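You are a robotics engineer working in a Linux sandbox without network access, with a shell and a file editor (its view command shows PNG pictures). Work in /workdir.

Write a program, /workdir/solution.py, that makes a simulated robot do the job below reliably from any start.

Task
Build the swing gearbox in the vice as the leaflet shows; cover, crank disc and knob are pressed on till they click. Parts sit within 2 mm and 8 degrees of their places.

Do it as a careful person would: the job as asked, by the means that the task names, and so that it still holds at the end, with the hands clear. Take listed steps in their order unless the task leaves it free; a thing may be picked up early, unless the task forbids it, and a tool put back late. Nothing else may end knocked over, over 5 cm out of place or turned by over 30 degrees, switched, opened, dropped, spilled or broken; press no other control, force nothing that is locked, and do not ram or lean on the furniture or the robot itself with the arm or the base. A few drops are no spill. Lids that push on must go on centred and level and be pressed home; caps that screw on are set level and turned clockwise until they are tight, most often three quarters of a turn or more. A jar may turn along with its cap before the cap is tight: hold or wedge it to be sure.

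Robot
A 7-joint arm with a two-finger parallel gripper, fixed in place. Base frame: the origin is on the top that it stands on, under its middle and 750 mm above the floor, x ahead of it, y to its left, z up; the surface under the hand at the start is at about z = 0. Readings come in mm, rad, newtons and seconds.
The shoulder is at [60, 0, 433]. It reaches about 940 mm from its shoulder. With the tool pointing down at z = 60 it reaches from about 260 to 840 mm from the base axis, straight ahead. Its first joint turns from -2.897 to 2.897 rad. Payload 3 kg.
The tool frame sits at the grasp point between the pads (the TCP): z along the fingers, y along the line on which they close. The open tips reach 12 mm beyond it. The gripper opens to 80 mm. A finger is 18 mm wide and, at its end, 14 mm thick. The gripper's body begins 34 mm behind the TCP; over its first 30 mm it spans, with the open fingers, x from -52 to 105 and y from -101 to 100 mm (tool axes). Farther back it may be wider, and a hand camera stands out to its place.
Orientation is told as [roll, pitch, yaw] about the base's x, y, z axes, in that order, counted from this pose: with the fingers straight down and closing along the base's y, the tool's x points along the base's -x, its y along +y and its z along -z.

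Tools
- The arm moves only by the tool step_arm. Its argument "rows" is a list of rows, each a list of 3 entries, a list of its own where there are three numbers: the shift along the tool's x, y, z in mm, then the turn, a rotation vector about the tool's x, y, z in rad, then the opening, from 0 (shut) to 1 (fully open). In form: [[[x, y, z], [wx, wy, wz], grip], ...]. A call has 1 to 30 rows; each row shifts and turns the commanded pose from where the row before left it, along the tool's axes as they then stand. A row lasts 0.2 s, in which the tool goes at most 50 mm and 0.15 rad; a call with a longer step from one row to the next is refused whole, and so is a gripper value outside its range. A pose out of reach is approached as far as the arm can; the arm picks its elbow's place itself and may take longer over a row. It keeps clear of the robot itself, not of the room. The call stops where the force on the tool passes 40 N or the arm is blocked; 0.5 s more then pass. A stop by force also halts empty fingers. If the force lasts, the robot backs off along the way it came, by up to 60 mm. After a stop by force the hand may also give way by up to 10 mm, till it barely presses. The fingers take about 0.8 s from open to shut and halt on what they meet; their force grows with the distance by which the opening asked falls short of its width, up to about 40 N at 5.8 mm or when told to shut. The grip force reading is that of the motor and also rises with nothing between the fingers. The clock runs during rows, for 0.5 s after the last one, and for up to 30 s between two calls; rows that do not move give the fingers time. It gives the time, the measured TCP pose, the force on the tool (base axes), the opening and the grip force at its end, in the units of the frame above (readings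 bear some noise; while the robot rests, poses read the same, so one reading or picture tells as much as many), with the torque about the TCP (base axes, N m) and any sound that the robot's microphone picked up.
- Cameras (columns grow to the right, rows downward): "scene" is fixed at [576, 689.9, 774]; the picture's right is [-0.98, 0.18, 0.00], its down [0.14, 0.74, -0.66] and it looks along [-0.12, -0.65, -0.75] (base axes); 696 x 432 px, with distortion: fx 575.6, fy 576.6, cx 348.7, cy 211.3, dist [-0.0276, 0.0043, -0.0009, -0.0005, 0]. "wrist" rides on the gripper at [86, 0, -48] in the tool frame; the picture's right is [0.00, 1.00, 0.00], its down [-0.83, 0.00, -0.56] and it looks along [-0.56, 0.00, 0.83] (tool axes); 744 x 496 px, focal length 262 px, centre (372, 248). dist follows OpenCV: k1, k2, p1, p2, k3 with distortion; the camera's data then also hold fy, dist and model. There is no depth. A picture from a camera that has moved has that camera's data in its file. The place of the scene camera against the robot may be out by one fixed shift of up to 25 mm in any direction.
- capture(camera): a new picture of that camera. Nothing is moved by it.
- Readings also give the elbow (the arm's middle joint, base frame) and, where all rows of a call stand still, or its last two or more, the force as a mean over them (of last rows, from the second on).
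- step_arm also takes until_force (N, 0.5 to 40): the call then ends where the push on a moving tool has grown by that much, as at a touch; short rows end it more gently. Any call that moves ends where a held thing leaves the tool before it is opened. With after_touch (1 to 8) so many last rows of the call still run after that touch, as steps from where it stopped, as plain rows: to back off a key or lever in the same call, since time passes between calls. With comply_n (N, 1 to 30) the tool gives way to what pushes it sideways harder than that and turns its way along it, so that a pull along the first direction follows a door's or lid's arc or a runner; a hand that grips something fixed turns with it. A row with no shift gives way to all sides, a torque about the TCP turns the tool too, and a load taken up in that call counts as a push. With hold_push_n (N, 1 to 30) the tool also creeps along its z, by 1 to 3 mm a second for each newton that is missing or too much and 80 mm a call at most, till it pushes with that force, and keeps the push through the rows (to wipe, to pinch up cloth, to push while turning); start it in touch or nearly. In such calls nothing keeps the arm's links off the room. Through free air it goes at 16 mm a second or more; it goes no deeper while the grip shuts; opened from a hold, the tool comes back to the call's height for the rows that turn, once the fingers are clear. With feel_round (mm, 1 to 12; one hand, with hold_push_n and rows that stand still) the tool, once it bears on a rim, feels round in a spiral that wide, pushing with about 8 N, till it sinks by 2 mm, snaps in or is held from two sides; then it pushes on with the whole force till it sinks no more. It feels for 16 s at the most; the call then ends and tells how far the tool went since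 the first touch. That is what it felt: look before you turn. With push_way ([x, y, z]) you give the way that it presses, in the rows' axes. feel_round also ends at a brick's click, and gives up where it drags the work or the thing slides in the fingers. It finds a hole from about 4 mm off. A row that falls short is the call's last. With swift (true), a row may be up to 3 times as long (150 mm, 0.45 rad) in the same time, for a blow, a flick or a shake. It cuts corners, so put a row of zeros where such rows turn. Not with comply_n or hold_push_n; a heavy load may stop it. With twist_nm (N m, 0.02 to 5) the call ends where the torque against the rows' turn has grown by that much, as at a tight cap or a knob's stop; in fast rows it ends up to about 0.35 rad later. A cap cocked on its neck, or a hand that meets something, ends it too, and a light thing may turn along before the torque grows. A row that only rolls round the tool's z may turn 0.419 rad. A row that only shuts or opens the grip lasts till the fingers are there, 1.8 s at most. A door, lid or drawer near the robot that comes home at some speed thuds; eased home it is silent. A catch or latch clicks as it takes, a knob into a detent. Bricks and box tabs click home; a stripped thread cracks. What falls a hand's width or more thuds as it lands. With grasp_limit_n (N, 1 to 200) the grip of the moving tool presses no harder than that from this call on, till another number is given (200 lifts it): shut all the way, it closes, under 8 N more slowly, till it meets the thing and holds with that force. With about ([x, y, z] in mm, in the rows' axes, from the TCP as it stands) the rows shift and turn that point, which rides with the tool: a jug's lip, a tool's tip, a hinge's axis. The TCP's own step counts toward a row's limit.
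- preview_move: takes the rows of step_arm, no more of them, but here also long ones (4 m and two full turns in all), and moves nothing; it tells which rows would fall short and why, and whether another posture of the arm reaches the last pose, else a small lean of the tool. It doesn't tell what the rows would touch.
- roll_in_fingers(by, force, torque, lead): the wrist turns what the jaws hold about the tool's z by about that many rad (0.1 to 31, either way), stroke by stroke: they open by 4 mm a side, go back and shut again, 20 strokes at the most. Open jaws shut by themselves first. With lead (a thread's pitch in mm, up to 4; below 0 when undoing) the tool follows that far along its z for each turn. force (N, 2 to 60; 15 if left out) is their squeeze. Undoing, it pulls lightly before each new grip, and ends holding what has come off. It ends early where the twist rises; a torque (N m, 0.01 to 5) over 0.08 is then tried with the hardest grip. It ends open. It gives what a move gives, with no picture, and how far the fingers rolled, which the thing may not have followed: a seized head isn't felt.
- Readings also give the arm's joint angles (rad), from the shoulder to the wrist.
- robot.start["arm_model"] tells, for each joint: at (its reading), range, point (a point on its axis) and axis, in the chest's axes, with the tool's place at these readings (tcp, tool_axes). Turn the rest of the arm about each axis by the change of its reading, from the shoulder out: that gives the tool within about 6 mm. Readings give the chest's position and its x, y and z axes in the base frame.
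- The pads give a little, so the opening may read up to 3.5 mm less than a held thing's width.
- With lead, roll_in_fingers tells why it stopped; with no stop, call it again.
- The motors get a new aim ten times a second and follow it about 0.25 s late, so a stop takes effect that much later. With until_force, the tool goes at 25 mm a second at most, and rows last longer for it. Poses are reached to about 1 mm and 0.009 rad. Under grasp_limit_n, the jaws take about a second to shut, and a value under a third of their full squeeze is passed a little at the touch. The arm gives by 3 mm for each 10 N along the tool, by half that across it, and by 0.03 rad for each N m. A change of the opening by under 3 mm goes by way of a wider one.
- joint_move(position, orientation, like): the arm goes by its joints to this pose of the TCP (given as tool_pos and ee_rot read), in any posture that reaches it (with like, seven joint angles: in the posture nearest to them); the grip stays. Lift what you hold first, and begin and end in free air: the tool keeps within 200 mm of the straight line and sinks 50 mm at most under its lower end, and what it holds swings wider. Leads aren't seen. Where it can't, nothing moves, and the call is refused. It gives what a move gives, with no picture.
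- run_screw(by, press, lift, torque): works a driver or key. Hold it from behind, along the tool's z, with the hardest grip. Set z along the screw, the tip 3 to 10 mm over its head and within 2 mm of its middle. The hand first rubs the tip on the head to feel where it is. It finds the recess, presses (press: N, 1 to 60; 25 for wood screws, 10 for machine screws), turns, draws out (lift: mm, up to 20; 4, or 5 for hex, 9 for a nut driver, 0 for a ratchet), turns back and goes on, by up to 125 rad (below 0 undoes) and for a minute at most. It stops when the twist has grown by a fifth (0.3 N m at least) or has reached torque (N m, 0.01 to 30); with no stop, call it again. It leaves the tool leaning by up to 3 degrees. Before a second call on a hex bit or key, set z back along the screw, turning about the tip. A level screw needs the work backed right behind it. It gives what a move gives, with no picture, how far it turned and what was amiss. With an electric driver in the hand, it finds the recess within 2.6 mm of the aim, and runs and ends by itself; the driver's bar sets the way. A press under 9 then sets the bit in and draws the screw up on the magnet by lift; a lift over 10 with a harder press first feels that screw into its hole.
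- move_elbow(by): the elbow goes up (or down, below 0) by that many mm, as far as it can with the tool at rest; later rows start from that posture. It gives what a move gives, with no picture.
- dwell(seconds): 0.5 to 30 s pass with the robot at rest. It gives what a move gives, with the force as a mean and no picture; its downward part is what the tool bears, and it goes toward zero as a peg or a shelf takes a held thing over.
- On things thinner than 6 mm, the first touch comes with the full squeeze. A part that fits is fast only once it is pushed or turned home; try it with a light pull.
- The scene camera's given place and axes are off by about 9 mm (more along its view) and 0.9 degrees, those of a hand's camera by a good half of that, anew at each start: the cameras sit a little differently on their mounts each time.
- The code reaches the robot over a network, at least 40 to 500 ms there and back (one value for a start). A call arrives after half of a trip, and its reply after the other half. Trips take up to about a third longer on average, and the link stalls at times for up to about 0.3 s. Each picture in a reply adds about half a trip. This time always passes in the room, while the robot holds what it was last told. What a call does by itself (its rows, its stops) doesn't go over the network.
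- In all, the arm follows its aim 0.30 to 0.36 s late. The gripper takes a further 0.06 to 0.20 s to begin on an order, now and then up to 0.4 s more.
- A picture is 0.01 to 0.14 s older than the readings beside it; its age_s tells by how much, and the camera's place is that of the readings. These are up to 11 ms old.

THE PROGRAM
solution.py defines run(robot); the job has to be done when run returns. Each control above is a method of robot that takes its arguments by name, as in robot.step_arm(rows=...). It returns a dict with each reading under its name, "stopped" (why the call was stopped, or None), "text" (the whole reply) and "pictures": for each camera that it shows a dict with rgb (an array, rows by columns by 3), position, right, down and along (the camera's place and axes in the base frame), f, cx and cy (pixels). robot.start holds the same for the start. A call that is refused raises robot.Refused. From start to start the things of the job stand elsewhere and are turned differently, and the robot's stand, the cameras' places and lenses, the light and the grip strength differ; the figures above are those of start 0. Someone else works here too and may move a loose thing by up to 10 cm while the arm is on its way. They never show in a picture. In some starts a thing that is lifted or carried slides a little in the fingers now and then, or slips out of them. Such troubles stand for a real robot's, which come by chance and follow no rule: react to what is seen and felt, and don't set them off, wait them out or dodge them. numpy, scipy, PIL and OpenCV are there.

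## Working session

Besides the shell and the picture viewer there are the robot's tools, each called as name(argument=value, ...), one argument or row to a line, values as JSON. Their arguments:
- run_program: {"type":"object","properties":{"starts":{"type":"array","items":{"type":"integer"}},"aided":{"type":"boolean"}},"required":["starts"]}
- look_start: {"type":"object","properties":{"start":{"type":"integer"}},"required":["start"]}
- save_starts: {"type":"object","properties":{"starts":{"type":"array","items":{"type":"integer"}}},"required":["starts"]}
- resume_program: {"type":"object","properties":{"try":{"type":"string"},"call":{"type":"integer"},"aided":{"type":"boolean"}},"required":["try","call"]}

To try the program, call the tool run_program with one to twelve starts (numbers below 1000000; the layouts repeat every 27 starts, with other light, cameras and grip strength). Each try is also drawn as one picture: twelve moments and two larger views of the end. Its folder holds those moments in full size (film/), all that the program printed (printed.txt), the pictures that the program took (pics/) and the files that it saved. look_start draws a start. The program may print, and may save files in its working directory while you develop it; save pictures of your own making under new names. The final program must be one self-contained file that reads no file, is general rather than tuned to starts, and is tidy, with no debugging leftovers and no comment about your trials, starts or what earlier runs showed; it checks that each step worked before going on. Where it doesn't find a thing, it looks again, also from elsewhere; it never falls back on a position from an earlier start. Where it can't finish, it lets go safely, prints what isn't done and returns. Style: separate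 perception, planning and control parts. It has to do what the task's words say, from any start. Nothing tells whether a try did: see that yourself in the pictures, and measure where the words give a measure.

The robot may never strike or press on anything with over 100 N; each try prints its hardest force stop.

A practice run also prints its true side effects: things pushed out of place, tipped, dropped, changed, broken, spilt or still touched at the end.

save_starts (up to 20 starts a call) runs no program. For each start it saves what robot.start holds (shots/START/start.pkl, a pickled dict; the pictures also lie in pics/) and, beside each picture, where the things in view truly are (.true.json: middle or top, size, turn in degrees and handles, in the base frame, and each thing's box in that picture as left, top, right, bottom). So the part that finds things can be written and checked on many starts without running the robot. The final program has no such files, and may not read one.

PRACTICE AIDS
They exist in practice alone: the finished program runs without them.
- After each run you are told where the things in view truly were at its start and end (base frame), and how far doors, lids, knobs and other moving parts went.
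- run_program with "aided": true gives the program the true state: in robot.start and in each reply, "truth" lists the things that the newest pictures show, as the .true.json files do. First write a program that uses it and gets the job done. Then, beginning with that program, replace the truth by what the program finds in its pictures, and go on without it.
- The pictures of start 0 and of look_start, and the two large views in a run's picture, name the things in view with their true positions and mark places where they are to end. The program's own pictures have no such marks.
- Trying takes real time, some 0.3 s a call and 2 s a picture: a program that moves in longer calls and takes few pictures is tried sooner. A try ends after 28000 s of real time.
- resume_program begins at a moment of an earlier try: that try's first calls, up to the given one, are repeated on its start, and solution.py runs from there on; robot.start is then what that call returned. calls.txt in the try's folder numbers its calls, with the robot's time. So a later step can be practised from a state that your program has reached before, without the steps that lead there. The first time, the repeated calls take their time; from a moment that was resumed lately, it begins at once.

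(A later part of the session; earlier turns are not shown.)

```bash
cd /workdir && cat src/40_arm.py; head -c 20000 src/50_job.py
```

```text
# ======================================================================================
# Control
# ======================================================================================

class Arm:
    """Gives the robot its orders and keeps its latest readings."""

    def __init__(self, robot):
        self.robot = robot
        self.readings = robot.start
        self.aim = self.tool
        self.grip = min(1.0, self.opening / FULL_OPENING)
        self.sounds = ''

    @property
    def tool(self):
        pose = shift(*self.readings['tool_pos'])
        pose[:3, :3] = Rotation.from_euler('xyz', self.readings['ee_rot']).as_matrix()
        return pose @ FINGERS_DOWN

    @property
    def joints(self):
        return np.array(self.readings['joint angles'])

    @property
    def opening(self):
        return self.readings['grip_width']

    @property
    def force(self):
        return np.array(self.readings.get('mean force', self.readings['ft_force']))

    def view(self, camera):
        picture = self.robot.capture(camera=camera)['pictures'][camera]
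        return View.of(picture, self.tool, self.opening)

    def jump(self, pose, joints=None):
        """Goes to a pose by the joints, which ends nearer to it than a straight move."""
        angles = Rotation.from_matrix((pose @ FINGERS_DOWN)[:3, :3]).as_euler('xyz')
        like = self.joints if joints is None else joints
        if self._order(self.robot.joint_move, pose, position=pose[:3, 3].tolist(),
                       orientation=angles.tolist(), like=like.tolist()):
            raise Setback(self.readings['stopped'])

    def settle(self, pose):
        """Goes to a pose close by, once more if it misses it by much."""
        for _ in range(2):
            self.jump(pose)
            if norm((pose - self.tool)[:3, 3]) < 0.6 or norm(self.force) > 3:
                break

    def slide(self, pose, step=15.0, touch=None):
        """Goes straight to a pose, or till the force has grown by `touch`: then gives True."""
        start, travel = self.aim, (pose - self.aim)[:3, 3]
        rotation = rotation_between(start, pose)
        count = int(np.clip(np.ceil(max(norm(travel) / step, norm(rotation) / 0.05)), 1, 30))
        rows = [[(travel @ (start @ turn(*np.degrees(rotation) * i / count))[:3, :3] / count).tolist(),
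                 (rotation / count).tolist(), self.grip] for i in range(count)]
        guard = {'until_force': touch} if touch else {}
        stopped = self._order(self.robot.step_arm, pose, rows=rows, **guard)
        if stopped and 'as was asked' not in stopped:
            raise Setback(stopped)
        return bool(stopped)

    def is_held_down(self):
        """Tries with a light pull whether the thing in the fingers is fast."""
        start = self.tool
        for rise in (1, 2, 3):
            self.jump(shift(z=rise) @ start)
            if self.force[2] < -2.5:
                self.jump(start)
                return True
        return False

    def set_opening(self, opening, squeeze=200.0):
        if self.grip and abs(opening - self.opening) < 1:
            return
        self.grip = min(1.0, opening / FULL_OPENING)
        rows = [[[0, 0, 0], [0, 0, 0], self.grip]] * 2
        if self._order(self.robot.step_arm, self.aim, rows=rows, grasp_limit_n=squeeze):
            raise Setback(self.readings['stopped'])

    def _order(self, control, aim, **arguments):
        """Runs one of the robot's controls; gives why it stopped early, or None."""
        try:
            self.readings = control(**arguments)
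        except self.robot.Refused as refusal:
            raise Refusal(f'the robot refused a move: {refusal}') from refusal
        self.sounds += ''.join(line for line in self.readings['text'].splitlines() if 'heard:' in line)
        self.aim = self.tool if self.readings['stopped'] else aim
        return self.readings['stopped']


# ======================================================================================
# The job
# ======================================================================================

TRIES = 4           # setbacks with one part before the job is given up
EMPTY = 2.0         # fingers shut farther than this hold nothing
SEARCH = [(0, 0)] + [(radius * np.cos(angle), radius * np.sin(angle))
                     for radius, count in ((2, 6), (4, 10))
                     for angle in np.linspace(0, 2 * np.pi, count, endpoint=False)]


class Job:
    """Fits the parts in turn. A step that fails raises Setback, and its part is tried anew."""

    def __init__(self, robot):
        self.arm = Arm(robot)
        self.kinematics = Kinematics(robot.start)
        self.router = self.place = None
        self.part = self.held = None        # what is in the hand, and its pose in the tool's frame

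    # ---- Getting about and looking ----

    def go(self, poses, scene=None):
        """Goes by a free way to the first of some poses, in a posture that suits them all."""
        load = carry(self.held, self.part.shape.points) if self.part else np.zeros((0, 3))
        scene = scene or self.place.scene()
        for stop in self.router.route(self.arm.joints, poses, self.arm.opening, load, scene):
            self.swing_to(*stop)

    def swing_to(self, pose, joints):
        """Goes by the joints; in two halves if the way is long or the robot refuses it whole."""
        length = abs(joints - self.arm.joints).max()
        if length < 2.2:
            try:
                return self.arm.jump(pose, joints)
            except Refusal:
                if length < 0.3:
                    return self.arm.slide(pose)
        halfway = (joints + self.arm.joints) / 2
        self.swing_to(self.kinematics.forward(halfway)[0], halfway)
        self.swing_to(pose, joints)

    def slide_clear(self, pose):
        """Goes straight to a pose, if the arm can do that in its present posture."""
        joints = self.kinematics.solve(pose, self.arm.joints)
        if (joints is not None and self.kinematics.spare(joints) > 0.08
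                and self.router.arm_room(joints, self.place.scene()) > AMPLE):
            self.arm.slide(pose)
        else:
            self.go([pose])

    def look(self):
        return self.place.corrected(self.arm.view('wrist'))

    def look_at(self, point, count, part):
        """Views of a point of a part from several sides."""
        self.arm.set_opening(FULL_OPENING)
        views = []
        for _ in range(count):
            eyes = [view.eye for view in views]
            pose = viewing_pose(self.router, point, self.arm.tool, eyes, self.place.scene(),
                                self.place.scene(part))
            if pose is not None:
                self.go([pose])
                views.append(self.look())
        return views

    def survey(self, tray, scene, spread):
        self.arm.set_opening(FULL_OPENING)
        views = []
        for pose in survey_poses(self.router, tray, scene, spread):
            self.go([pose], scene)
            views.append(self.arm.view('wrist'))
        return views

    def resurvey(self, spread):
        place = self.place
        return [place.corrected(view) for view in self.survey(place.tray, place.scene(), spread)]

    def get_bearings(self):
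        """Finds the tray, surveys the table, calibrates the camera and takes stock of the parts."""
        views = [self.arm.view('scene')]
        for swing in (0, 60, -120):
            if swing:
                self.arm.slide(self.arm.aim @ turn(z=swing))
            views.append(self.arm.view('wrist'))
            if (pose := find_tray(views)) is not None:
                break
        else:
            raise Setback('the tray is not seen')
        way = (pose @ shift(*HUB) - self.arm.tool)[:2, 3]
        self.arm.slide(shift(*way * min(1, 120 / norm(way)), 200 - self.arm.tool[2, 3]) @ self.arm.tool)
        views.append(self.arm.view('wrist'))
        for spread in (0, -0.3, 0.3):
            if (better := find_tray(views[-5:])) is not None:
                pose = better
            tray = Body(TRAY, pose)
            self.router = Router(self.kinematics, tray)
            views = self.survey(tray, cautious_scene(tray), spread)
            try:
                self.place = Workplace(views)
                break
            except Setback as setback:
                print(f'Looking again: {setback}.')
        else:
            raise Setback('the camera could not be calibrated on the tray')
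        self.router = Router(self.kinematics, self.place.tray)
        self.place.take_stock(PARTS, [self.place.corrected(view) for view in views])

    def locate(self, part):
        """Measures a part from close by, after a search if it isn't where it was."""
        place = self.place
        for spread in (0, 0.35, -0.35, None):
            for _ in range(3 if part in place.poses else 0):
                middle = carry(place.poses[part], part.shape.middle)
                views = self.look_at(middle, 3, part)
                pose = find_part(part, views, place.scene(part), shift(*middle[:2]), (130, 130), 2) if views else None
                if pose is None:
                    break
                place.poses[part] = pose
                if norm(carry(pose, part.shape.middle) - middle) < 25:
                    place.doubtful.discard(part)
                    return
            if spread is not None:
                place.take_stock([part], self.resurvey(spread))
        raise Setback('it is nowhere to be seen')

    def inspect(self, part):
        """Tells whether a part is seen on its seat."""
        place = self.place
        top = carry(place.seat(part), (0, 0, part.shape.high[2]))
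        for count in (2, 4):
            views = self.look_at(top, count, part)
            place.follow_vice(views)
            if place.sees_seated(part, views):
                return True
        return False

    def review(self, part):
        """Finds the vice anew, and checks the step before this part, unless the part hides it."""
        place = self.place
        place.find_vice(self.resurvey(0))
        hidden = part in place.poses and norm((place.poses[part] - place.vice.pose)[:2, 3]) < 40
        if place.fitted and not hidden and not self.inspect(place.fitted[-1]):
            place.take_back()

    # ---- Taking a part ----

    def plan_grasp(self, part):
        place = self.place
        how = part, place.poses[part], place.vice, self.router, place.scene(part)
        grasp = fitting_grasp(*how) or turning_grasp(*how)
        place.doubtful.add(part)
        if grasp is None:
            raise Setback('the fingers cannot get at it')
        note('grasp', part.name, grasp.for_fitting, tilt_of(place.poses[part]), tilt_of(grasp.tool))
        return grasp

    def approach(self, part, grasp):
        """Brings the open fingers before a part, and checks that it is still there."""
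        place = self.place
        self.arm.set_opening(grasp.opening)
        self.go(way_in(grasp.tool))
        if not is_still_there(Body(part.shape, place.poses[part]), self.look(), place.scene(part)):
            raise Setback('it is no longer where it was')

    def grip(self, part, grasp):
        arm = self.arm
        if arm.slide(grasp.tool @ shift(z=-3), touch=5):
            raise Setback('the fingers met something on the way to it')
        arm.settle(grasp.tool)
        self.held = inv(arm.tool) @ grasp.part_pose
        self.held[1, 3] = 0
        arm.set_opening(0, part.squeeze)
        if not -3.5 < arm.opening - grasp.width < 1.5:
            arm.set_opening(max(grasp.opening, arm.opening + 5))
            raise Setback('the fingers did not close on it as expected')
        self.part = part
        del self.place.poses[part]
        self.look()

    def lift(self):
        self.arm.slide(shift(z=APPROACH) @ self.arm.aim)
        self.check_hold()
        self.look()

    def check_hold(self):
        if self.arm.opening < EMPTY:
            raise Setback('it slipped out of the fingers')

    def let_go(self, by):
        self.place.poses[self.part] = self.arm.tool @ self.held
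        self.part = None
        self.arm.set_opening(self.arm.opening + by)

    def retreat(self):
        if self.arm.slide(self.arm.aim @ shift(z=-APPROACH), touch=8):
            raise Setback('the fingers are caught')

    def set_down(self):
        """Sets the held part on the table, as nearly upright as it can be, and opens round it."""
        place, part = self.place, self.part
        tool = free_spot(part, self.held, place.tray, self.router, place.scene())
        self.go(way_in(tool)[::-1])
        if self.arm.slide(shift(z=8) @ tool, touch=4):
            place.obstacles.append(Body(LUMP, shift(*tool[:2, 3])))
            raise Setback('something is in the way of setting it down')
        self.look()
        self.arm.slide(tool, step=3, touch=3)
        self.let_go(9)
        place.poses[part] = at_rest(Body(part.shape, place.poses[part]), place.tray.pose[2, 3])

    def fetch(self, part):
        """Ends with a part in the grasp for fitting, after standing it upright if need be."""
        arm, place = self.arm, self.place
        for _ in range(5):
            grasp = self.plan_grasp(part)
            self.approach(part, grasp)
            self.grip(part, grasp)
            if grasp.for_fitting:
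                return
            self.lift()
            self.set_down()
            # On its side it would roll away, so the fingers swing round without leaving it.
            how = part, place.poses[part], place.vice, self.router, place.scene(part)
            if tilt_of(place.poses[part]) > 45 and (grasp := turning_grasp(*how, arm.tool[:3, 1])):
                arm.set_opening(max(grasp.opening, arm.opening))
                self.slide_clear(shift(z=3) @ arm.aim)
                self.slide_clear(shift(z=3) @ grasp.tool)
                self.look()
                self.grip(part, grasp)
                self.lift()
                self.set_down()
            self.retreat()
            self.locate(part)
        raise Setback('it does not come to stand upright')

    # ---- Fitting a part ----

    def tool_at(self, height, offset):
        """The tool's pose that has the held part at a height, and that far off its seat's axis."""
        return fitting_pose(self.part, self.place.vice, height, offset) @ inv(self.held)

    def held_at(self):
        """The height of the held part in the vice's frame, and its offset from its seat's axis."""
        foot = (inv(self.place.vice.pose) @ self.arm.tool @ self.held)[:3, 3]
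        return foot[2], foot[:2] - self.part.seat[:2]

    def bring(self, part):
        """Carries the held part over its seat, and checks the vice and the hold from there."""
        place = self.place
        self.lift()
        self.go([self.tool_at(height, (0, 0)) for height in (part.hover, part.lowest)])
        view = self.look()
        body = Body(part.shape, view.tool @ self.held)
        if not place.sees_vice(view, [body]):
            raise Setback('the vice is no longer where it was')
        place.follow_vice([view], [body])
        sag = sag_of(body, view, place.scene(), part.shape.high[2] - part.tips)
        self.held = inv(view.tool) @ shift(z=-sag) @ body.pose

    def thread(self, entry):
        """Feels the held part onto the top of a pin or shaft at this height."""
        arm, below = self.arm, entry - 3
        if arm.slide(self.tool_at(entry + 5, (0, 0)), touch=6):
            raise Setback('it met something above its place')
        self.look()
        for offset in SEARCH:
            arm.settle(self.tool_at(entry + 2, offset))
            for _ in range(2):
                arm.jump(self.tool_at(below, offset))
                height, offset = self.held_at()
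                note('thread', height - below, offset, arm.force)
                if height < below + 1.2:
                    return
            arm.jump(self.tool_at(entry + 2, offset))
        raise Setback('it does not slip on')

    def lower(self, part):
        """Takes a threaded part down as far as the hand can follow it."""
        _, offset = self.held_at()
        if part.lean:
            self.arm.settle(self.tool_at(part.let_go, offset - (0.8, 0)))
        elif part.let_go:
            self.arm.slide(self.tool_at(part.let_go, offset / 2), touch=6)
        else:
            self.arm.slide(self.tool_at(part.seat[2] - 6, offset), step=2, touch=5)
        note('seat', self.held_at()[0] - part.lowest, self.held_at()[1])
        if self.held_at()[0] > part.lowest + 5:
            raise Setback('it does not go down')

    def press(self, part):
        """Presses a threaded part down till it clicks."""
        _, offset = self.held_at()
        for force in (12, 25):
            self.arm.slide(self.tool_at(part.seat[2] - force / 2, offset), step=2, touch=force)
            note('seat', self.held_at()[0] - part.lowest, self.held_at()[1])
            if 'snap' in self.arm.sounds:
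                return
            if self.held_at()[0] < part.seat[2] - 3:
                raise Setback('it went down past its place')
        if not self.arm.is_held_down():
            raise Setback('it does not click')

    def fit(self, part):
        arm, place = self.arm, self.place
        if part in place.doubtful:
            self.locate(part)
        if part.clicks or not place.is_on_seat(part, place.poses[part]):
            self.fetch(part)
            height, offset = self.held_at()
            if norm(offset) > 2.5 or height > part.entries[-1] - 2:
                self.bring(part)
                for entry in part.entries:
                    self.thread(entry)
            (self.press if part.clicks else self.lower)(part)
            self.let_go(4.5 if part.lean else 7)
            if part.lean:
                arm.jump(nudged(arm.aim, place.vice.pose, (-2, 0, 3, 0, 0, 0)))
            self.retreat()
            if not self.inspect(part):
                raise Setback('it is not seen in its place')
        place.fitted.append(part)

    # ---- The whole ----

    def clear_hand(self):
        """Gets the hand free and empty."""
        arm, place = self.arm, self.place
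        if arm.tool[2, 3] < CRUISE - 20:
            self.slide_clear(shift(z=APPROACH) @ arm.tool)
        if self.part and arm.opening < EMPTY:
            place.poses[self.part] = shift(*arm.tool[:2, 3], TRAY_FLOOR)
            self.part = None
        if self.part:
            self.set_down()
            self.retreat()

    def build(self):
        self.get_bearings()
        place, setbacks, troubled = self.place, Counter(), False
        while len(place.fitted) < len(PARTS):
            part = PARTS[len(place.fitted)]
            self.arm.sounds = ''
            try:
                if troubled:
                    self.clear_hand()
                    self.review(part)
                    troubled = False
                else:
                    self.fit(part)
                if 'pop' in self.arm.sounds:
                    raise Setback('something was heard to pop off')
            except Setback as setback:
                note('SETBACK', part.name, setback)
                print(f'{part.name}: {str(setback)[:70]}')
                while 'pop' in self.arm.sounds and COVER in place.fitted:
                    place.take_back()
                setbacks[part] += 1
                if setbacks[part] == TRIES:
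                    raise
                troubled = True

    def withdraw(self):
        self.clear_hand()
        tray = self.place.tray.pose
        poses = [tray @ shift(0, -200, 200) @ tool_turn(yaw) for yaw in range(0, 360, 45)]
        self.go([min(poses, key=lambda pose: self.router.strain([pose], self.place.scene())
                     + norm(rotation_between(self.arm.tool, pose)))])


def run(robot):
    job = Job(robot)
    for step in (job.build, job.withdraw):
        try:
            step()
        except Setback as setback:
            print(f'Giving up: {setback}.')
        if not job.place:
            break
    missing = [part.name for part in PARTS[len(job.place.fitted) if job.place else 0:]]
    print(f'Not fitted: {", ".join(missing)}.' if missing else 'The gearbox is built.')
```

```bash
cd /workdir && tail -c +20001 src/50_job.py
```

```text
(no output)
```

```bash
cd /workdir && cat src/20_views.py src/25_parts.py
```

```text
# ======================================================================================
# Perception
# ======================================================================================

@dataclass(frozen=True, eq=False)
class View:
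    """A picture, as the logarithm of its colours, with the poses of its camera and the tool."""
    image: np.ndarray
    camera: np.ndarray
    focal: float
    centre: tuple
    tool: np.ndarray
    opening: float

    @classmethod
    def of(cls, picture, tool, opening):
        camera = shift(*picture['position'])
        axes = np.column_stack([picture[axis] for axis in ('right', 'down', 'along')])
        camera[:3, :3] = Rotation.from_matrix(axes).as_matrix()
        image = np.log(np.asarray(picture['rgb'], np.float32) + 10)
        centre = (picture['cx'] - 0.5, picture['cy'] - 0.5)
        return cls(image, camera, picture['f'], centre, tool, opening)

    def corrected(self, mount, cast):
        return replace(self, camera=self.camera @ mount, image=self.image - np.float32(cast))

    @property
    def eye(self):
        return self.camera[:3, 3]

    @cached_property
    def tones(self):
        """Redness, blueness and brightness of each pixel."""
        red, green, blue = cv2.split(cv2.GaussianBlur(self.image, (0, 0), 0.6))
        return cv2.merge([red - green, blue - green, green])

    @cached_property
    def clear(self):
        """Tells for each pixel whether it is off the picture's border and off the hand."""
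        mask = np.pad(np.ones(np.subtract(self.image.shape[:2], 4), np.uint8), 2)
        for stack in hand_sections(self.opening)[:3]:
            for piece in zip(stack, stack[1:]):
                corners = np.vstack(piece)
                fill_hull(mask, self.project(carry(self.tool, corners)), 0)
        return cv2.erode(mask, np.ones((7, 7), np.uint8))

    def project(self, points):
        """The pixels of these points; NaN for those behind the camera."""
        local = (points - self.eye) @ self.camera[:3, :3]
        depth = np.where(local[..., 2:] > 5, local[..., 2:], np.nan)
        return self.focal * local[..., :2] / depth + self.centre

    def rays(self, pixels):
        local = np.column_stack([(pixels - self.centre) / self.focal, np.ones(len(pixels))])
        return local / norm(local, axis=1, keepdims=True) @ self.camera[:3, :3].T


def sample(image, pixels, method=cv2.INTER_NEAREST):
    """The image's values at a grid of pixels; zero outside it."""
    grid = np.nan_to_num(pixels, nan=-9).clip(-9, 9999).astype(np.float32)
    return cv2.remap(image, grid, None, method)


def fill_hull(image, pixels, value):
    pixels = pixels[~np.isnan(pixels[:, 0])]
    if len(pixels):
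        cv2.fillConvexPoly(image, cv2.convexHull(np.int32(16 * pixels)), value, shift=4)


# ---- The large things, from a map of the table ---------------------------------------

class TableMap:
    """The views laid flat on a grid in the xy plane of a frame, where no known body hides it."""
    CELL = 4

    def __init__(self, views, frame, reach, bodies=()):
        self.frame = frame
        self.grid = np.mgrid[-reach[0]:reach[0]:self.CELL, -reach[1]:reach[1]:self.CELL, :1].T[0]
        self.points = carry(frame, self.grid)
        tones, self.seen = [], []
        for view in views:
            pixels = view.project(self.points)
            open_to_view = in_sight(self.points.reshape(-1, 3), view.eye, bodies)
            tones.append(sample(view.tones, pixels))
            self.seen.append(sample(view.clear, pixels) * open_to_view.reshape(pixels.shape[:2]))
        self.redness, self.blueness, _ = np.moveaxis(tones, -1, 0)

    def share(self, votes):
        """For each cell, the share of the views that see it and vote for it."""
        return np.float32(np.sum(votes * self.seen, 0) / np.maximum(np.sum(self.seen, 0), 1))

    def best_match(self, layer, stencil, yaws):
        """The score and the pose at which a stencil of (xs, ys, weight) rectangles fits best."""
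        def match(yaw):
            middle = 260 // self.CELL
            window = np.zeros((2 * middle + 1,) * 2, np.float32)
            for xs, ys, weight in stencil:
                corners = carry(turn(z=yaw), list(itertools.product(xs, ys, [0])))
                fill_hull(window, corners[:, :2] / self.CELL + middle, weight)
            scores = cv2.filter2D(layer, -1, window / np.sum(window > 0))
            _, score, _, (column, row) = cv2.minMaxLoc(scores)
            return score, yaw, row, column

        _, rough, _, _ = max(map(match, yaws))
        score, yaw, row, column = max(map(match, range(rough - 4, rough + 5)))
        return score, self.frame @ shift(*self.grid[row, column]) @ turn(z=yaw)


def find_tray(views):
    """The rough pose of the tray, from its green floor amid the wood; None if it isn't seen."""
    table = TableMap(views, shift(500, 0, TRAY_FLOOR), (500, 700))
    green = table.share((table.redness < -0.08) & (table.blueness < 0.02))
    stencil = [(*np.outer(TRAY_INSIDE, (-1, 1)), 1)]
    score, pose = table.best_match(green - table.share(table.redness > 0.07), stencil, range(0, 180, 6))

    def likeness(pose):
        """The wheel lies at one end of the tray, and the robot stands before it."""
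        at_wheel = norm(table.points - carry(pose, WHEEL.rack), axis=-1) < 55
        return min(table.share(table.redness > 0.5)[at_wheel].sum() / 6, 2) + (inv(pose)[1, 3] < 0)

    if score < 0.3:
        return None
    return max((pose @ shift(z=-TRAY_FLOOR) @ turn(z=flip) for flip in (0, 180)), key=likeness)


def find_obstacles(views, tray):
    """The room, the robot's stand, the leaflet, and other large things on the table."""
    def other_than_wood(table):
        return table.share(table.redness - table.blueness < 0.25)

    known = [Body(ROOM, tray.pose), Body(STAND, np.eye(4))]
    table = TableMap(views, tray.pose @ shift(y=225), (480, 105))
    stencil = [((-210, 210), (4, 16), 1), ((-210, 210), (-16, 0), -1)]
    score, foot = table.best_match(other_than_wood(table), stencil, range(-16, 17, 4))
    if score < 0.5:
        raise Setback('the leaflet is not seen')
    known.append(Body(LEAFLET, foot @ turn(x=LEAFLET_SLOPE)))

    table = TableMap(views, tray.pose, (560, 300), [tray, *known])
    heaps = cv2.morphologyEx(np.uint8(other_than_wood(table) > 0.9), cv2.MORPH_OPEN, np.ones((8, 8)))
    count, labels = cv2.connectedComponents(heaps)
    for label in range(1, count):
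        cells = table.grid[labels == label]
        xs, ys, _ = zip(cells.min(0) - 15, cells.max(0) + 15)
        known.append(Body(Shape([box(xs, ys, (0, HEAP_HEIGHT), None, 30)]), tray.pose))
    return known


# ---- Exact poses, from edges ---------------------------------------------------------

def outline(shape, eye):
    """Points on the edges that a shape shows to an eye in its frame, and the edges' directions."""
    edges = [(mark.rims[0], np.cross((0, 0, 1), mark.rims[2])) for mark in shape.marks]
    for solid in shape.outlined:
        bottom, top, normals = solid.rims
        along = np.cross((0, 0, 1), normals)
        side_shows = np.sum(np.cross(along, top - bottom) * (eye - top), axis=1) > 0
        for rim, face_shows in ((top, eye[2] > top[0, 2]), (bottom, eye[2] < bottom[0, 2])):
            edges.append((rim[side_shows != face_shows], along[side_shows != face_shows]))
        for i in np.flatnonzero(side_shows != np.roll(side_shows, 1)):
            line = np.linspace(bottom[i], top[i], int(solid.half[2] * 1.3) + 2)[1:-1]
            edges.append((line, np.tile((0, 0, 1.0), (len(line), 1))))
    return [np.vstack(column) for column in zip(*edges)]


@dataclass
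class Edges:
    """Points of a body's outline, where a view shows them, and how many were looked for."""
    points: np.ndarray
    pixels: np.ndarray
    normals: np.ndarray
    sought: int

    def misses(self, view, pose):
        return np.sum((view.project(carry(pose, self.points)) - self.pixels) * self.normals, 1)


def match_edges(view, body, scene, reach):
    """Looks across a body's outline, `reach` pixels to each side, for the sharpest change."""
    points, directions = outline(body.shape, carry(inv(body.pose), view.eye))
    placed = carry(body.pose, points)
    pixels = view.project(placed)
    along = view.project(carry(body.pose, points + 0.1 * directions)) - pixels
    shown = (sample(view.clear, pixels[None])[0] > 0) & in_sight(placed, view.eye, [body, *scene])
    points, pixels, along = points[shown], pixels[shown], along[shown]
    if not shown.any():
        return Edges(points, pixels, along, 0)
    along /= norm(along, axis=1, keepdims=True) + 1e-9
    normals = along[:, ::-1] * (1, -1)
    offsets = np.arange(-reach - 1, reach + 1.01, 0.25)
    across = pixels[:, None] + offsets[:, None] * normals[:, None]
    profiles = np.mean([np.exp(sample(view.image, across + side * along[:, None], cv2.INTER_CUBIC))
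                        for side in (-1, 0, 1)], axis=0)
    level = np.median(profiles, axis=(1, 2))[:, None]
    change = norm(profiles[:, 4:] - profiles[:, :-4], axis=2) / level
    before, here, after = change[:, :-2], change[:, 1:-1], change[:, 2:]
    offsets = offsets[3:-3]
    strength = here * (here > before) * (here >= after) * np.exp(-0.5 * (offsets / reach) ** 2)
    strength *= sample(view.clear, across[:, 3:-3])
    summits = offsets + 0.125 * (before - after) / np.minimum(before - 2 * here + after, -1e-6)
    pixels = pixels + summits[np.arange(len(pixels)), strength.argmax(1)][:, None] * normals
    found = strength.max(1) > 0.09
    return Edges(points[found], pixels[found], normals[found], len(points))


def fit_edges(views, bodies, scene, slack, reaches, mount_slack=0.0, axes=np.eye(4)):
    """Moves the bodies, and perhaps the camera on its mount, until their outlines match.

    A slack tells how far each of the three shifts and turns (in `axes`) may plausibly go.
    Gives the moved bodies, the share of each one's outline that is seen, and the mount's pose.
    """
    slacks = np.array([*[slack] * len(bodies), np.broadcast_to(mount_slack, 6)], float)
    frames = [shift(*(body.middle - axes[:3, 3])) @ axes for body in bodies]
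    pairs = list(itertools.product(range(len(bodies)), range(len(views))))

    def state(amounts):
        motions = slacks.copy()
        motions[slacks > 0] *= amounts
        mount = nudged(np.eye(4), np.eye(4), motions[-1])
        return ([body.at(nudged(body.pose, *how)) for body, *how in zip(bodies, frames, motions)],
                [replace(view, camera=view.camera @ mount) if slacks[-1].any() else view
                 for view in views], mount)

    def misses(amounts, edges):
        moved, seen, _ = state(amounts)
        return [each.misses(seen[v], moved[b].pose) for (b, v), each in zip(pairs, edges)]

    amounts = np.zeros(np.count_nonzero(slacks))
    for reach in reaches:
        moved, seen, _ = state(amounts)
        edges = [match_edges(seen[v], moved[b], [*scene, *moved], reach) for b, v in pairs]
        amounts = least_squares(lambda x: np.concatenate([*misses(x, edges), 0.3 * x]), amounts,
                                loss='cauchy', f_scale=reach / 4, x_scale='jac', max_nfev=12).x
    close = np.reshape([np.sum(abs(miss) < 0.8) for miss in misses(amounts, edges)],
                       (len(bodies), -1))
    sought = np.reshape([each.sought for each in edges], close.shape)
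    moved, _, mount = state(amounts)
    return moved, close.sum(1) / np.maximum(sought.sum(1), 10), mount


def calibrate(views, tray_pose):
    """The tray, the vice, and how the wrist camera sits on its mount."""
    mount_slack = (4, 4, 4, 0.6, 0.6, 0.6)
    fixtures = Body(Shape(TRAY.solids + VICE.solids, TRAY.marks + VICE.marks, 0), tray_pose)
    [fixtures], _, rough = fit_edges(views, [fixtures], [], (8, 8, 0, 0, 0, 2),
                                     (16, 10, 6, 4, 3), mount_slack)
    views = [view.corrected(rough, 0) for view in views]
    bodies = [Body(TRAY, fixtures.pose), Body(VICE, fixtures.pose),
              Body(COVER.shape, fixtures.pose @ shift(*COVER.rack))]
    (tray, vice, _), shares, fine = fit_edges(views, bodies, [], (8, 8, 0.5, 0, 0, 2),
                                              (2, 2, 1.5), mount_slack)
    if min(shares[:2]) < 0.7:
        raise Setback('the edges of the tray and the vice are not seen clearly')
    return tray, vice, rough @ fine


# ---- The parts, from colours ---------------------------------------------------------

PLAUSIBLE = -2.7    # the least credit for a part that is seen where it is expected


def colour_cast(views, tray):
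    """What the light and the camera add to the logarithm of red, green and blue."""
    floor = carry(tray.pose, np.mgrid[-200:201:10, -80:81:10, 8:9].T[0])
    tones = np.vstack([sample(view.tones, view.project(floor))[
        sample(view.clear, view.project(floor)) > 0] for view in views])
    redness, blueness, brightness = np.median(tones, axis=0) - FLOOR_TONES
    return np.array([redness, 0, blueness]) + brightness


class Contrast:
    """A view set against the known scene: how well each pixel suits a material instead."""

    def __init__(self, view, scene):
        self.view = view
        height, width = view.clear.shape
        rays = view.rays(np.mgrid[0.5:width:2, 0.5:height:2].T.reshape(-1, 2))
        self.depth, expected = (
            cv2.resize(layer.reshape(height // 2, -1), (width, height), None, 0, 0, cv2.INTER_NEAREST)
            for layer in render(scene, view.eye, rays))
        size, low = np.float32([0.03, 0.03, 0.15]), np.float32([-0.7, -1.1, 2])
        bins = np.int32((view.tones - low) / size).clip(0, (63, 63, 31))
        bins = np.ravel_multi_index((expected, *cv2.split(bins)), (len(PALETTE), 64, 64, 32))
        # Vivid colours are never usual on plain things, however large they loom.
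        vivid = (view.tones[..., 0] > 0.5) | (view.tones[..., 1] < -0.55)
        counted = (view.clear > 0) & (~vivid | np.isin(np.array(PALETTE), VIVID)[expected])
        usual = np.bincount(bins[counted], minlength=len(PALETTE) * 64 * 64 * 32)
        usual = np.float32(usual).reshape(-1, 64, 64, 32)
        for counts in usual[1:]:
            if counts.any():
                counts[:] = gaussian_filter(counts, 0.7) / counts.sum() / size.prod()
        self.usual = usual.ravel()[bins]
        self.valid = view.clear * (expected > 0)

    def gain(self, colour, pixels):
        """The logarithm of the odds that these pixels show a material and not the scene."""
        if colour not in MATERIALS:
            return np.zeros(pixels.shape[:-1])
        shaded, lit = np.float32(MATERIALS[colour])
        tones, span = sample(self.view.tones, pixels), lit[2] - shaded[2]
        look = shaded + np.clip((tones[..., 2:] - shaded[2]) / span, 0, 1) * (lit - shaded)
        error, variance = (tones - look[..., :3]) ** 2, look[..., 3] ** 2
        misfit = (error[..., 0] + error[..., 1]) / variance + error[..., 2] / 0.2 ** 2
        density = np.exp(-misfit / 2) / (2 * np.pi * variance * (span + 0.5))
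        usual = sample(self.usual, pixels)
        mirrored = 0.6 * usual if colour == 'polished' else 0
        return np.log((density + mirrored + 1) / (usual + 1)) * sample(self.valid, pixels)


def likely_spots(part, contrasts, frame, reach, count):
    """The points within `reach` of a frame's origin at which a part most likely has its middle."""
    cell, shape = 3, part.core
    grid = carry(frame, np.mgrid[-reach[0]:reach[0]:cell, -reach[1]:reach[1]:cell, 4:80:8].T)
    scores = np.zeros(grid.shape[:-1])
    for contrast in contrasts:
        height, width = contrast.depth.shape
        gains = np.float32(contrast.gain(shape.solids[0].colour, np.mgrid[:width, :height].T)).clip(-1)
        for score, layer in zip(scores, grid):
            pixels = contrast.view.project(layer)
            in_front = norm(layer - contrast.view.eye, axis=-1) < sample(contrast.depth, pixels)
            score += gaussian_filter(sample(gains, pixels) * in_front, shape.high[1] / cell / 2)
    spots = []
    for _ in range(count):
        spots.append(grid.reshape(-1, 3)[scores.argmax()])
        scores[norm(grid - spots[-1], axis=-1) < 15 + shape.radius] = -np.inf
    return spots


class Evidence:
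    """What the views show round a point, ready to score poses of a shape there."""

    def __init__(self, shape, contrasts, centre, slack=8.0):
        self.shape, self.bundles = shape, []
        reach, spacing = shape.radius + slack, np.sqrt(shape.radius * shape.high[1]) / 8
        disc = np.mgrid[-reach:reach:spacing, -reach:reach:spacing].T.reshape(-1, 2)
        disc = disc[norm(disc, axis=1) <= reach]
        for contrast in contrasts:
            eye = contrast.view.eye
            points = centre + disc @ np.linalg.svd([centre - eye])[2][1:]
            pixels = contrast.view.project(points[None])
            if sample(contrast.valid, pixels).any():
                gains = np.vstack([contrast.gain(colour, pixels) for colour in PALETTE])
                rays = (points - eye) / norm(points - eye, axis=1, keepdims=True)
                self.bundles.append((eye, rays, sample(contrast.depth, pixels) + 1, gains))

    def gains(self, poses):
        """For each pose, what each line of sight gains if the shape is there."""
        gains = [np.zeros((len(poses), 1))]
        for eye, rays, limit, table in self.bundles:
            depth, colour = self.shape.render(*rays_in(poses, eye, rays))
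            gains.append(table[colour, np.arange(len(rays))] * (depth < limit))
        return np.hstack(gains)

    def scores(self, poses):
        """About 1 for the true pose, less for others and for any that sinks into the table."""
        sunk = -np.min(poses[:, 2, :3] @ self.shape.points.T + poses[:, 2, 3:], axis=1)
        return self.gains(poses).sum(1) / (250 * len(self.bundles) + 1) - 0.03 * (sunk - 1).clip(0)

    def climb(self, pose, steps=(4, 2)):
        """The score and the pose at the end of a walk uphill, in steps of these sizes."""
        middle = shift(*self.shape.middle)
        for step in steps:
            sizes = np.diag([step] * 3 + [np.degrees(1.5 * step / self.shape.radius)] * 3)
            moves = np.array([nudged(np.eye(4), middle, m) for m in ([0] * 6, *sizes, *-sizes)])
            for _ in range(8):
                scores = self.scores(pose @ moves)
                pose = pose @ moves[scores.argmax()]
                if not scores.argmax():
                    break
        return scores.max(), pose


def credit(body, contrasts, share):
    """Above zero if the colours, and this share of its outline, speak for a body being there."""
    gains = Evidence(body.shape, contrasts, body.middle, 0).gains(body.pose[None])
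    return gains.sum() / (np.count_nonzero(gains) + 5) + 6 * (share - 0.55)


def refined(part, pose, contrasts, scene, shifts=(2, 2, 2), tilt=0):
    """The credit and the exact pose of a part that is about so much shift and tilt from a pose."""
    slack = (*shifts, tilt, tilt, 10 * part.keyed)
    [body], [share], _ = fit_edges([contrast.view for contrast in contrasts],
                                   [Body(part.shape, pose)], scene, slack, (4, 3, 2, 1.5), axes=pose)
    return credit(body, contrasts, share), body.pose


def is_still_there(body, view, scene):
    """Tells whether one view shows a body where it should be, as far as one view can."""
    across = np.eye(4)
    across[:3, :3] = Rotation.align_vectors([body.middle - view.eye], [(0, 0, 1)])[0].as_matrix()
    [found], [share], _ = fit_edges([view], [body], scene, (2, 2, 0, 0, 0, 0), (4, 3, 2), axes=across)
    note('pregrasp', credit(found, [Contrast(view, scene)], share), norm(found.middle - body.middle))
    return (norm(found.middle - body.middle) < 2
            and credit(found, [Contrast(view, scene)], share) > PLAUSIBLE)


def sag_of(body, view, scene, most):
    """How far a held body plainly hangs under the pose that it should have."""
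    contrasts, found = [Contrast(view, scene)], []
    for guess in np.arange(0, most - 1, 2):
        lower = body.at(shift(z=-guess) @ body.pose)
        [lower], [share], _ = fit_edges([view], [lower], scene, (0, 0, 2, 0, 0, 0), (3, 2, 1.5))
        sag, belief = (body.pose - lower.pose)[2, 3], credit(lower, contrasts, share)
        found.append((belief, sag) if sag > 1.5 else (belief + 0.8, 0.0))
    if max((b-0.8*(s==0),s) for b,s in found)[1]: note('SAG', np.round(found, 1).tolist())
    return max(found)[1]


def stood_up(part, pose, scene):
    """The pose made level and set on what is under it; None if it is far from that."""
    eye = pose[:3, 3] + (0, 0, 400)
    rim = part.shape.solids[0].rims[0]
    rays = carry(pose, np.vstack([rim, 0.8 * rim, 0.6 * rim, 0.4 * rim])) - eye
    gaps = pose[2, 3] - (eye[2] + rays[:, 2] * render(scene, eye, rays)[0])
    gap = gaps[abs(gaps).argmin()]
    if tilt_of(pose) > 20 or abs(gap) > 2.5:
        return None
    return shift(*pose[:3, 3]) @ shift(z=-gap) @ turn(z=yaw_of(pose))


def likely_poses(part, contrasts, spots, count=6):
    """Some unlike poses of a part round these spots that suit the colours best."""
    def alike(first, second):
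        turned = abs(first - second)[:3, 0 if part.keyed else 2:3].max()
        return turned < 0.4 and abs(first - second).max() < 6

    spins = range(0, 360, 60 if part.keyed else 360)
    turns = [turn(y=tilt) @ turn(z=spin) for tilt in (0, 180) for spin in spins]
    turns += [turn(z=way) @ turn(y=tilt) @ turn(z=spin) for way in range(0, 360, 60)
              for tilt in (45, 90, 135) for spin in spins[::3]]
    guesses, poses = [], []
    for centre in spots:
        evidence = Evidence(part.shape, contrasts, centre, 8 + norm(part.shape.middle - part.core.middle))
        guesses += [evidence.climb(shift(*centre) @ t @ shift(*-part.core.middle)) for t in turns]
    for _, pose in sorted(guesses, key=lambda guess: -guess[0]):
        if part.reversible and tilt_of(pose) > 90:
            pose = pose @ shift(z=part.shape.high[2]) @ turn(x=180)
        if len(poses) < count and not any(alike(pose, other) for other in poses):
            poses.append(pose)
    return poses


def find_part(part, views, scene, frame, reach, spots=1):
    """The pose of a part within `reach` of a frame's origin; None if the views don't show it."""
    contrasts, fits, options = [Contrast(view, scene) for view in views], [], []
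    for guess in likely_poses(part, contrasts, likely_spots(part, contrasts, frame, reach, spots)):
        fits.append(refined(part, guess, contrasts, scene, tilt=8))
        if (level := stood_up(part, fits[-1][1], scene)) is not None:
            if tilt_of(fits[-1][1]) < 3:
                fits.pop()
            fits.append(refined(part, level, contrasts, scene, (2, 2, 0)))
    for belief, pose in fits:
        body = Body(part.shape, pose)
        [score] = Evidence(part.shape, contrasts, body.middle).scores(pose[None])
        overlap = -distance_to(scene, body.points, 20).min()
        note('cand', score, belief, overlap, pose)
        belief += (tilt_of(pose) < 0.1) - 0.5 * max(0, overlap - 1, -overlap - 8)
        if score > 0.05 and belief > -0.5:
            options.append((4 * score + belief, pose))
    return max(options, key=lambda option: option[0], default=(0, None))[1]
```

```bash
cd /workdir && cat src/27_workplace.py; cat dev/spy.py; cat dev/t_stock.py 2>/dev/null || cat t_stock.py; cat dev/drops.py; cat py mk.sh two.sh; ls . dev
```

```text
# ---- What is known -------------------------------------------------------------------

class Workplace:
    """The fixed things, the camera's calibration, and the parts' poses where they are known."""

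    def __init__(self, views):
        rough = find_tray(views)
        if rough is None:
            raise Setback('the tray is not seen')
        self.tray, self.vice, self.mount = calibrate(views, rough)
        self.cast = colour_cast([view.corrected(self.mount, 0) for view in views], self.tray)
        self.obstacles = find_obstacles([self.corrected(view) for view in views], self.tray)
        self.poses = {}             # where the parts that are not fitted were last
        self.doubtful = set()       # those of them that need a closer look
        self.fitted = []

    def corrected(self, view):
        return view.corrected(self.mount, self.cast)

    def scene(self, *without):
        poses = {**self.poses, **{part: self.seat(part) for part in self.fitted}}
        parts = [Body(part.shape, pose) for part, pose in poses.items() if part not in without]
        return [*parts, self.vice, self.tray, *self.obstacles]

    def seat(self, part):
        return self.vice.pose @ shift(*part.seat)

    def rack(self, part):
        return self.tray.pose @ shift(*part.rack)

    def sees_vice(self, view, hiders=()):
        """Tells whether a view is blue where the vice's base and jaws should be."""
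        pixels = np.mgrid[:view.clear.shape[1]:6, :view.clear.shape[0]:6].T
        _, colours = render([*hiders, *self.scene()], view.eye, view.rays(pixels.reshape(-1, 2)))
        expected = (colours == PALETTE.index('blue')) & (sample(view.clear, pixels).ravel() > 0)
        blue = sample(view.tones, pixels)[..., 1].ravel() > VICE_BLUENESS
        note('blue', np.sum(blue & expected) / (expected.sum() + 1), expected.sum())
        return np.sum(blue & expected) >= 0.5 * expected.sum() - 10

    def find_vice(self, views):
        """Looks for the vice all over the tray."""
        table = TableMap(views, self.tray.pose @ shift(z=30), (260, 160))
        stencil = [((-60, 60), (-36, 36), 1), ((-36, 36), (-25, 25), 0)]
        blue = table.share(table.blueness > VICE_BLUENESS)
        _, pose = table.best_match(blue, stencil, range(-42, 43, 6))
        pose[2, 3] = self.vice.pose[2, 3]
        [rough], _, _ = fit_edges(views, [Body(vice_with(self.fitted), pose)], [],
                                  (8, 8, 0, 0, 0, 4), (8, 5, 3))
        note('rough vice', (inv(self.vice.pose) @ pose)[:2, 3], (inv(self.vice.pose) @ rough.pose)[:2, 3])
        self.follow_vice(views, guesses=[rough.pose])

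    def follow_vice(self, views, hiders=(), guesses=()):
        """Follows small shifts of the vice, which stands loose on the tray."""
        shape, fits = vice_with(self.fitted), []
        scene = [body for body in (*hiders, *self.scene(*self.fitted)) if body is not self.vice]
        for pose, x, y in itertools.product((self.vice.pose, *guesses), (0, -3, 3), (0, -3, 3)):
            [found], [share], _ = fit_edges(views, [Body(shape, pose @ shift(x, y))], scene,
                                            (3, 3, 0, 0, 0, 2), (3, 2, 1.5))
            fits.append((share if fits else share + 0.08, self.vice.at(found.pose)))
        share, found = max(fits, key=lambda fit: fit[0])
        moved = norm(found.points - self.vice.points, axis=1).mean()
        note('vice', share, (inv(self.vice.pose) @ found.pose)[:3, 3], moved)
        if share > 0.55 and moved > 1 / np.sqrt(len(views)):
            self.vice = found

    def is_on_seat(self, part, pose):
        error = inv(self.seat(part)) @ pose
        note('on seat', part.name, error[:3, 3], yaw_of(error) * part.keyed, tilt_of(error))
        return abs(error[:3, 3]).max() < 2 and max(tilt_of(error), part.keyed * abs(yaw_of(error))) < 6

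    def sees_seated(self, part, views):
        scene = self.scene(part)
        belief, pose = refined(part, self.seat(part), [Contrast(view, scene) for view in views], scene)
        note('inspect', belief)
        return belief > PLAUSIBLE and self.is_on_seat(part, pose)

    def take_back(self):
        """Counts the last fitted part as not fitted."""
        part = self.fitted.pop()
        self.poses[part] = self.seat(part)
        self.doubtful.add(part)

    def take_stock(self, parts, views):
        """Looks for these parts on their pegs, and for the rest of them all over the table."""
        for part in parts:
            self.poses.pop(part, None)
            self.doubtful.add(part)
        scene = self.scene()
        contrasts = [Contrast(view, scene) for view in views]
        for part in parts:
            belief, pose = refined(part, self.rack(part), contrasts, scene, (2, 2, 0))
            if belief > 0:
                self.poses[part] = pose
                self.doubtful.discard(part)
        for part in sorted(set(parts) - set(self.poses), key=lambda part: -part.shape.radius):
            pose = find_part(part, views, self.scene(), self.tray.pose, (360, 290), spots=3)
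            if pose is not None:
                self.poses[part] = pose




# ---- development only
import pickle as _pk, time as _time, sys as _sys, traceback as _tb
np.set_printoptions(precision=2,suppress=True,linewidth=200)
_LOG=open('notes.txt','w')
def note(*a): print('#',*['%.2f'%x if isinstance(x,(float,np.floating)) else np.array(x) if isinstance(x,tuple) else x for x in a],file=_LOG,flush=True)
class Spy:
    def __init__(s,robot):
        s.r=robot; s.start=robot.start; s.Refused=robot.Refused; s.log=[]; s.last=robot.start; s.truth={}; s.n=0; s.note(robot.start); s.job=None
    def note(s,o):
        for t in o.get('truth') or []: s.truth[t['name']]=dict(t,n=s.n)
    def state(s):
        j=s.job
        if j is None or j.place is None: return None
        pl=j.place
        return dict(tray=pl.tray.pose,vice=pl.vice.pose,mount=pl.mount,cast=pl.cast,leaflet=pl.obstacles[2].pose,poses={p.name:P.copy() for p,P in pl.poses.items()},part=j.part and j.part.name,held=None if j.held is None else j.held.copy(),fitted=[p.name for p in pl.fitted],doubtful=[p.name for p in pl.doubtful])
    def __getattr__(s,name):
        def call(**kw):
            f=_sys._getframe(1); st=[]; part=None
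            while f:
                st.append(f.f_code.co_name)
                if part is None and isinstance(f.f_locals.get('part'),Part): part=f.f_locals['part'].name
                f=f.f_back
            st=[x for x in st[:st.index('build') if 'build' in st else 4][::-1] if x not in('_order','view','fit')]
            try: o=getattr(s.r,name)(**kw)
            except s.Refused as e: note('REFUSED',name,str(e)); raise
            s.n+=1; s.note(o); tag='/'.join(st)
            if name=='capture':
                pic=dict(o['pictures'][kw['camera']]); f=f'x{len(s.log):03d}.png'; cv2.imwrite(f,pic.pop('rgb')[...,::-1])
                s.log.append(dict(pic,file=f,tag=tag,part=part,n=s.n,truth=dict(s.truth),state=s.state(),read={k:v for k,v in s.last.items() if k not in('pictures','truth','text','arm_model')}))
                print(s.n,tag,f,file=_LOG,flush=True)
            else:
                s.last=o; P=shift(*o['tool_pos']); P[:3,:3]=Rotation.from_euler('xyz',o['ee_rot']).as_matrix(); P=P@FINGERS_DOWN; ex=''
                if s.job and s.job.place:
                    P=inv(s.job.place.vice.pose)@P; r=s.job.router.arm_room(np.array(o['joint angles']),s.job.place.obstacles); ex=' ARM%.0f'%r if r<20 else ''
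                extra=[l for l in o['text'].splitlines() if 'heard' in l]
                print(s.n,'%.0fs'%o['time_s'],tag,P[:3,3].round(1),'y%.0f'%yaw_of(P),'F',np.array(o['ft_force']).round(0),'w',o['grip_width'],'q3 %.1f'%o['joint angles'][2]+ex,(o['stopped'] or '')[:110],*extra,file=_LOG,flush=True)
            return o
        return call
_Job=Job; _run=run
def Job(robot):
    robot.job=_Job(robot); return robot.job
def run(robot):
    spy=Spy(robot); _pk.dump({k:v for k,v in robot.start.items() if k!='pictures'},open('start.pkl','wb'))
    try: _run(spy)
    except Exception: note(_tb.format_exc()); raise
    finally: _pk.dump(spy.log,open('log.pkl','wb')); note('cpu',_time.process_time())
import lib
from lib import *
runs=sorted(os.path.basename(d) for a in sys.argv[2:] for d in glob.glob('/workdir/runs/'+a+'*'))[int(sys.argv[1])::2]
N=[]; lib.note=lambda *a: N.append(a)
for d in runs:
    L=getlog(d); S=[l for l in L if l['tag']=='get_bearings/survey']; l=[l for l in L if l['state']][0]; pl=place_of(l['state']); vs=[pl.corrected(viewof(x)) for x in S]
    pl.obstacles=find_obstacles(vs,pl.tray); t0=time.time(); pl.take_stock(PARTS,vs); o=''
    for p in PARTS:
        t=l['truth'][p.name]; e=norm(boxc(Body(p.shape,pl.poses[p]))-t['centre']) if p in pl.poses else 999
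        if e>12 or p in pl.doubtful and p not in (GEAR,DISC,KNOB): o+=' %s true %s got %s'%(p.name,carry(inv(pl.tray.pose),t['centre']).round(),p in pl.poses and (inv(pl.tray.pose)@pl.poses[p])[:3,3].round())
    N.clear(); t0=time.time(); free_spot(KNOB,inv(shift(z=20)@tool_turn(0)),pl.tray,Router(Kinematics(pickle.load(open(l['dir']+'/start.pkl','rb'))),pl.tray),pl.scene())
    if o or N[0][1]>0: print(d,len(S),o,N[0][1:],'%.0fs'%(time.time()-t0))


def _run(spy):
    job=Job(spy); job.get_bearings(); arm,pl=job.arm,job.place; rng=np.random.default_rng(int(abs(spy.start['tool_pos'][0]*10+spy.start['tool_pos'][1]*1000))+SEED)
    lost=set()
    for rnd in range(3):
        for part in DROP:
            if part in lost: continue
            for attempt in range(3):
                try:
                    job.clear_hand()
                    if part in pl.doubtful: job.locate(part)
                    if not attempt and rnd:
                        t=spy.truth[part.name]; note('CASE',part.name,len(spy.log)-1,carry(inv(pl.tray.pose),t['centre']).round(),t.get('tilt',0))
                    job.fetch(part); job.lift(); break
                except Setback as e:
                    t=spy.truth[part.name]; note('SETBACK',part.name,len(spy.log)-1,e,carry(inv(pl.tray.pose),t['centre']).round(),t.get('tilt',0))
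            else: lost.add(part); note('SETBACK LOST',part.name); continue
            if rnd: note('GOT',part.name)
            x=rng.choice([-1,1])*rng.uniform(80,170); y=rng.uniform(-130,60)
            try: job.go([shift(*carry(pl.tray.pose,(x,y,0))[:2]-arm.tool[:2,3],max(0,95-arm.tool[2,3]))@arm.tool])
            except Setback as e: note('SETBACK carry',e)
            v=rng.normal(0,7,2).tolist()+[0]; g=min(1,(arm.opening+14)/80)
            arm._order(spy.step_arm,arm.aim@shift(*np.multiply(v,4)),rows=[[v,[0,0,0],0]]+[[v,[0,0,0],g]]*3)
            arm.grip=g; arm.set_opening(0)
#!/bin/sh
cd /workdir/dev; export OMP_NUM_THREADS=1 OPENBLAS_NUM_THREADS=1; PYTHONPATH=$PYTHONPATH:/workdir/dev exec python "$@"
cd /workdir; cat src/*.py dev/spy.py $1 > solution.py
cd /workdir; s=$1; shift; (./py $s 0 "$@" > /tmp/a & ./py $s 1 "$@" > /tmp/b; wait); sort /tmp/a /tmp/b
.:
dev
loc.sh
mk.sh
notes.txt
pics
py
runs
shots
solution.py
src
start0
two.sh
v

dev:
ba0.pkl
ba0.py
ba1.pkl
ba1.py
ba2.py
col.pkl
collect.py
crop.py
drops.py
e1.py
ed.py
fk.py
g.py
hand0.py
layouts.py
lib.py
mont.py
ov.py
ov1.py
ov2.py
pose_disc.pkl
pose_gear.pkl
pose_knob.pkl
resume.py
spy.py
t1.py
t_base.py
t_cal.py
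t_case.py
t_col.py
t_dims.py
t_find.py
t_in.py
t_insp.py
t_loc.py
t_obs.py
t_plan.py
t_pose.py
t_r.py
t_rack.py
t_ref.py
t_sag.py
t_slip.py
t_stock.py
t_sum.py
t_tray.py
t_true.py
t_v2.py
t_vice.py
t_view.py
true.pkl
xlib.py
```

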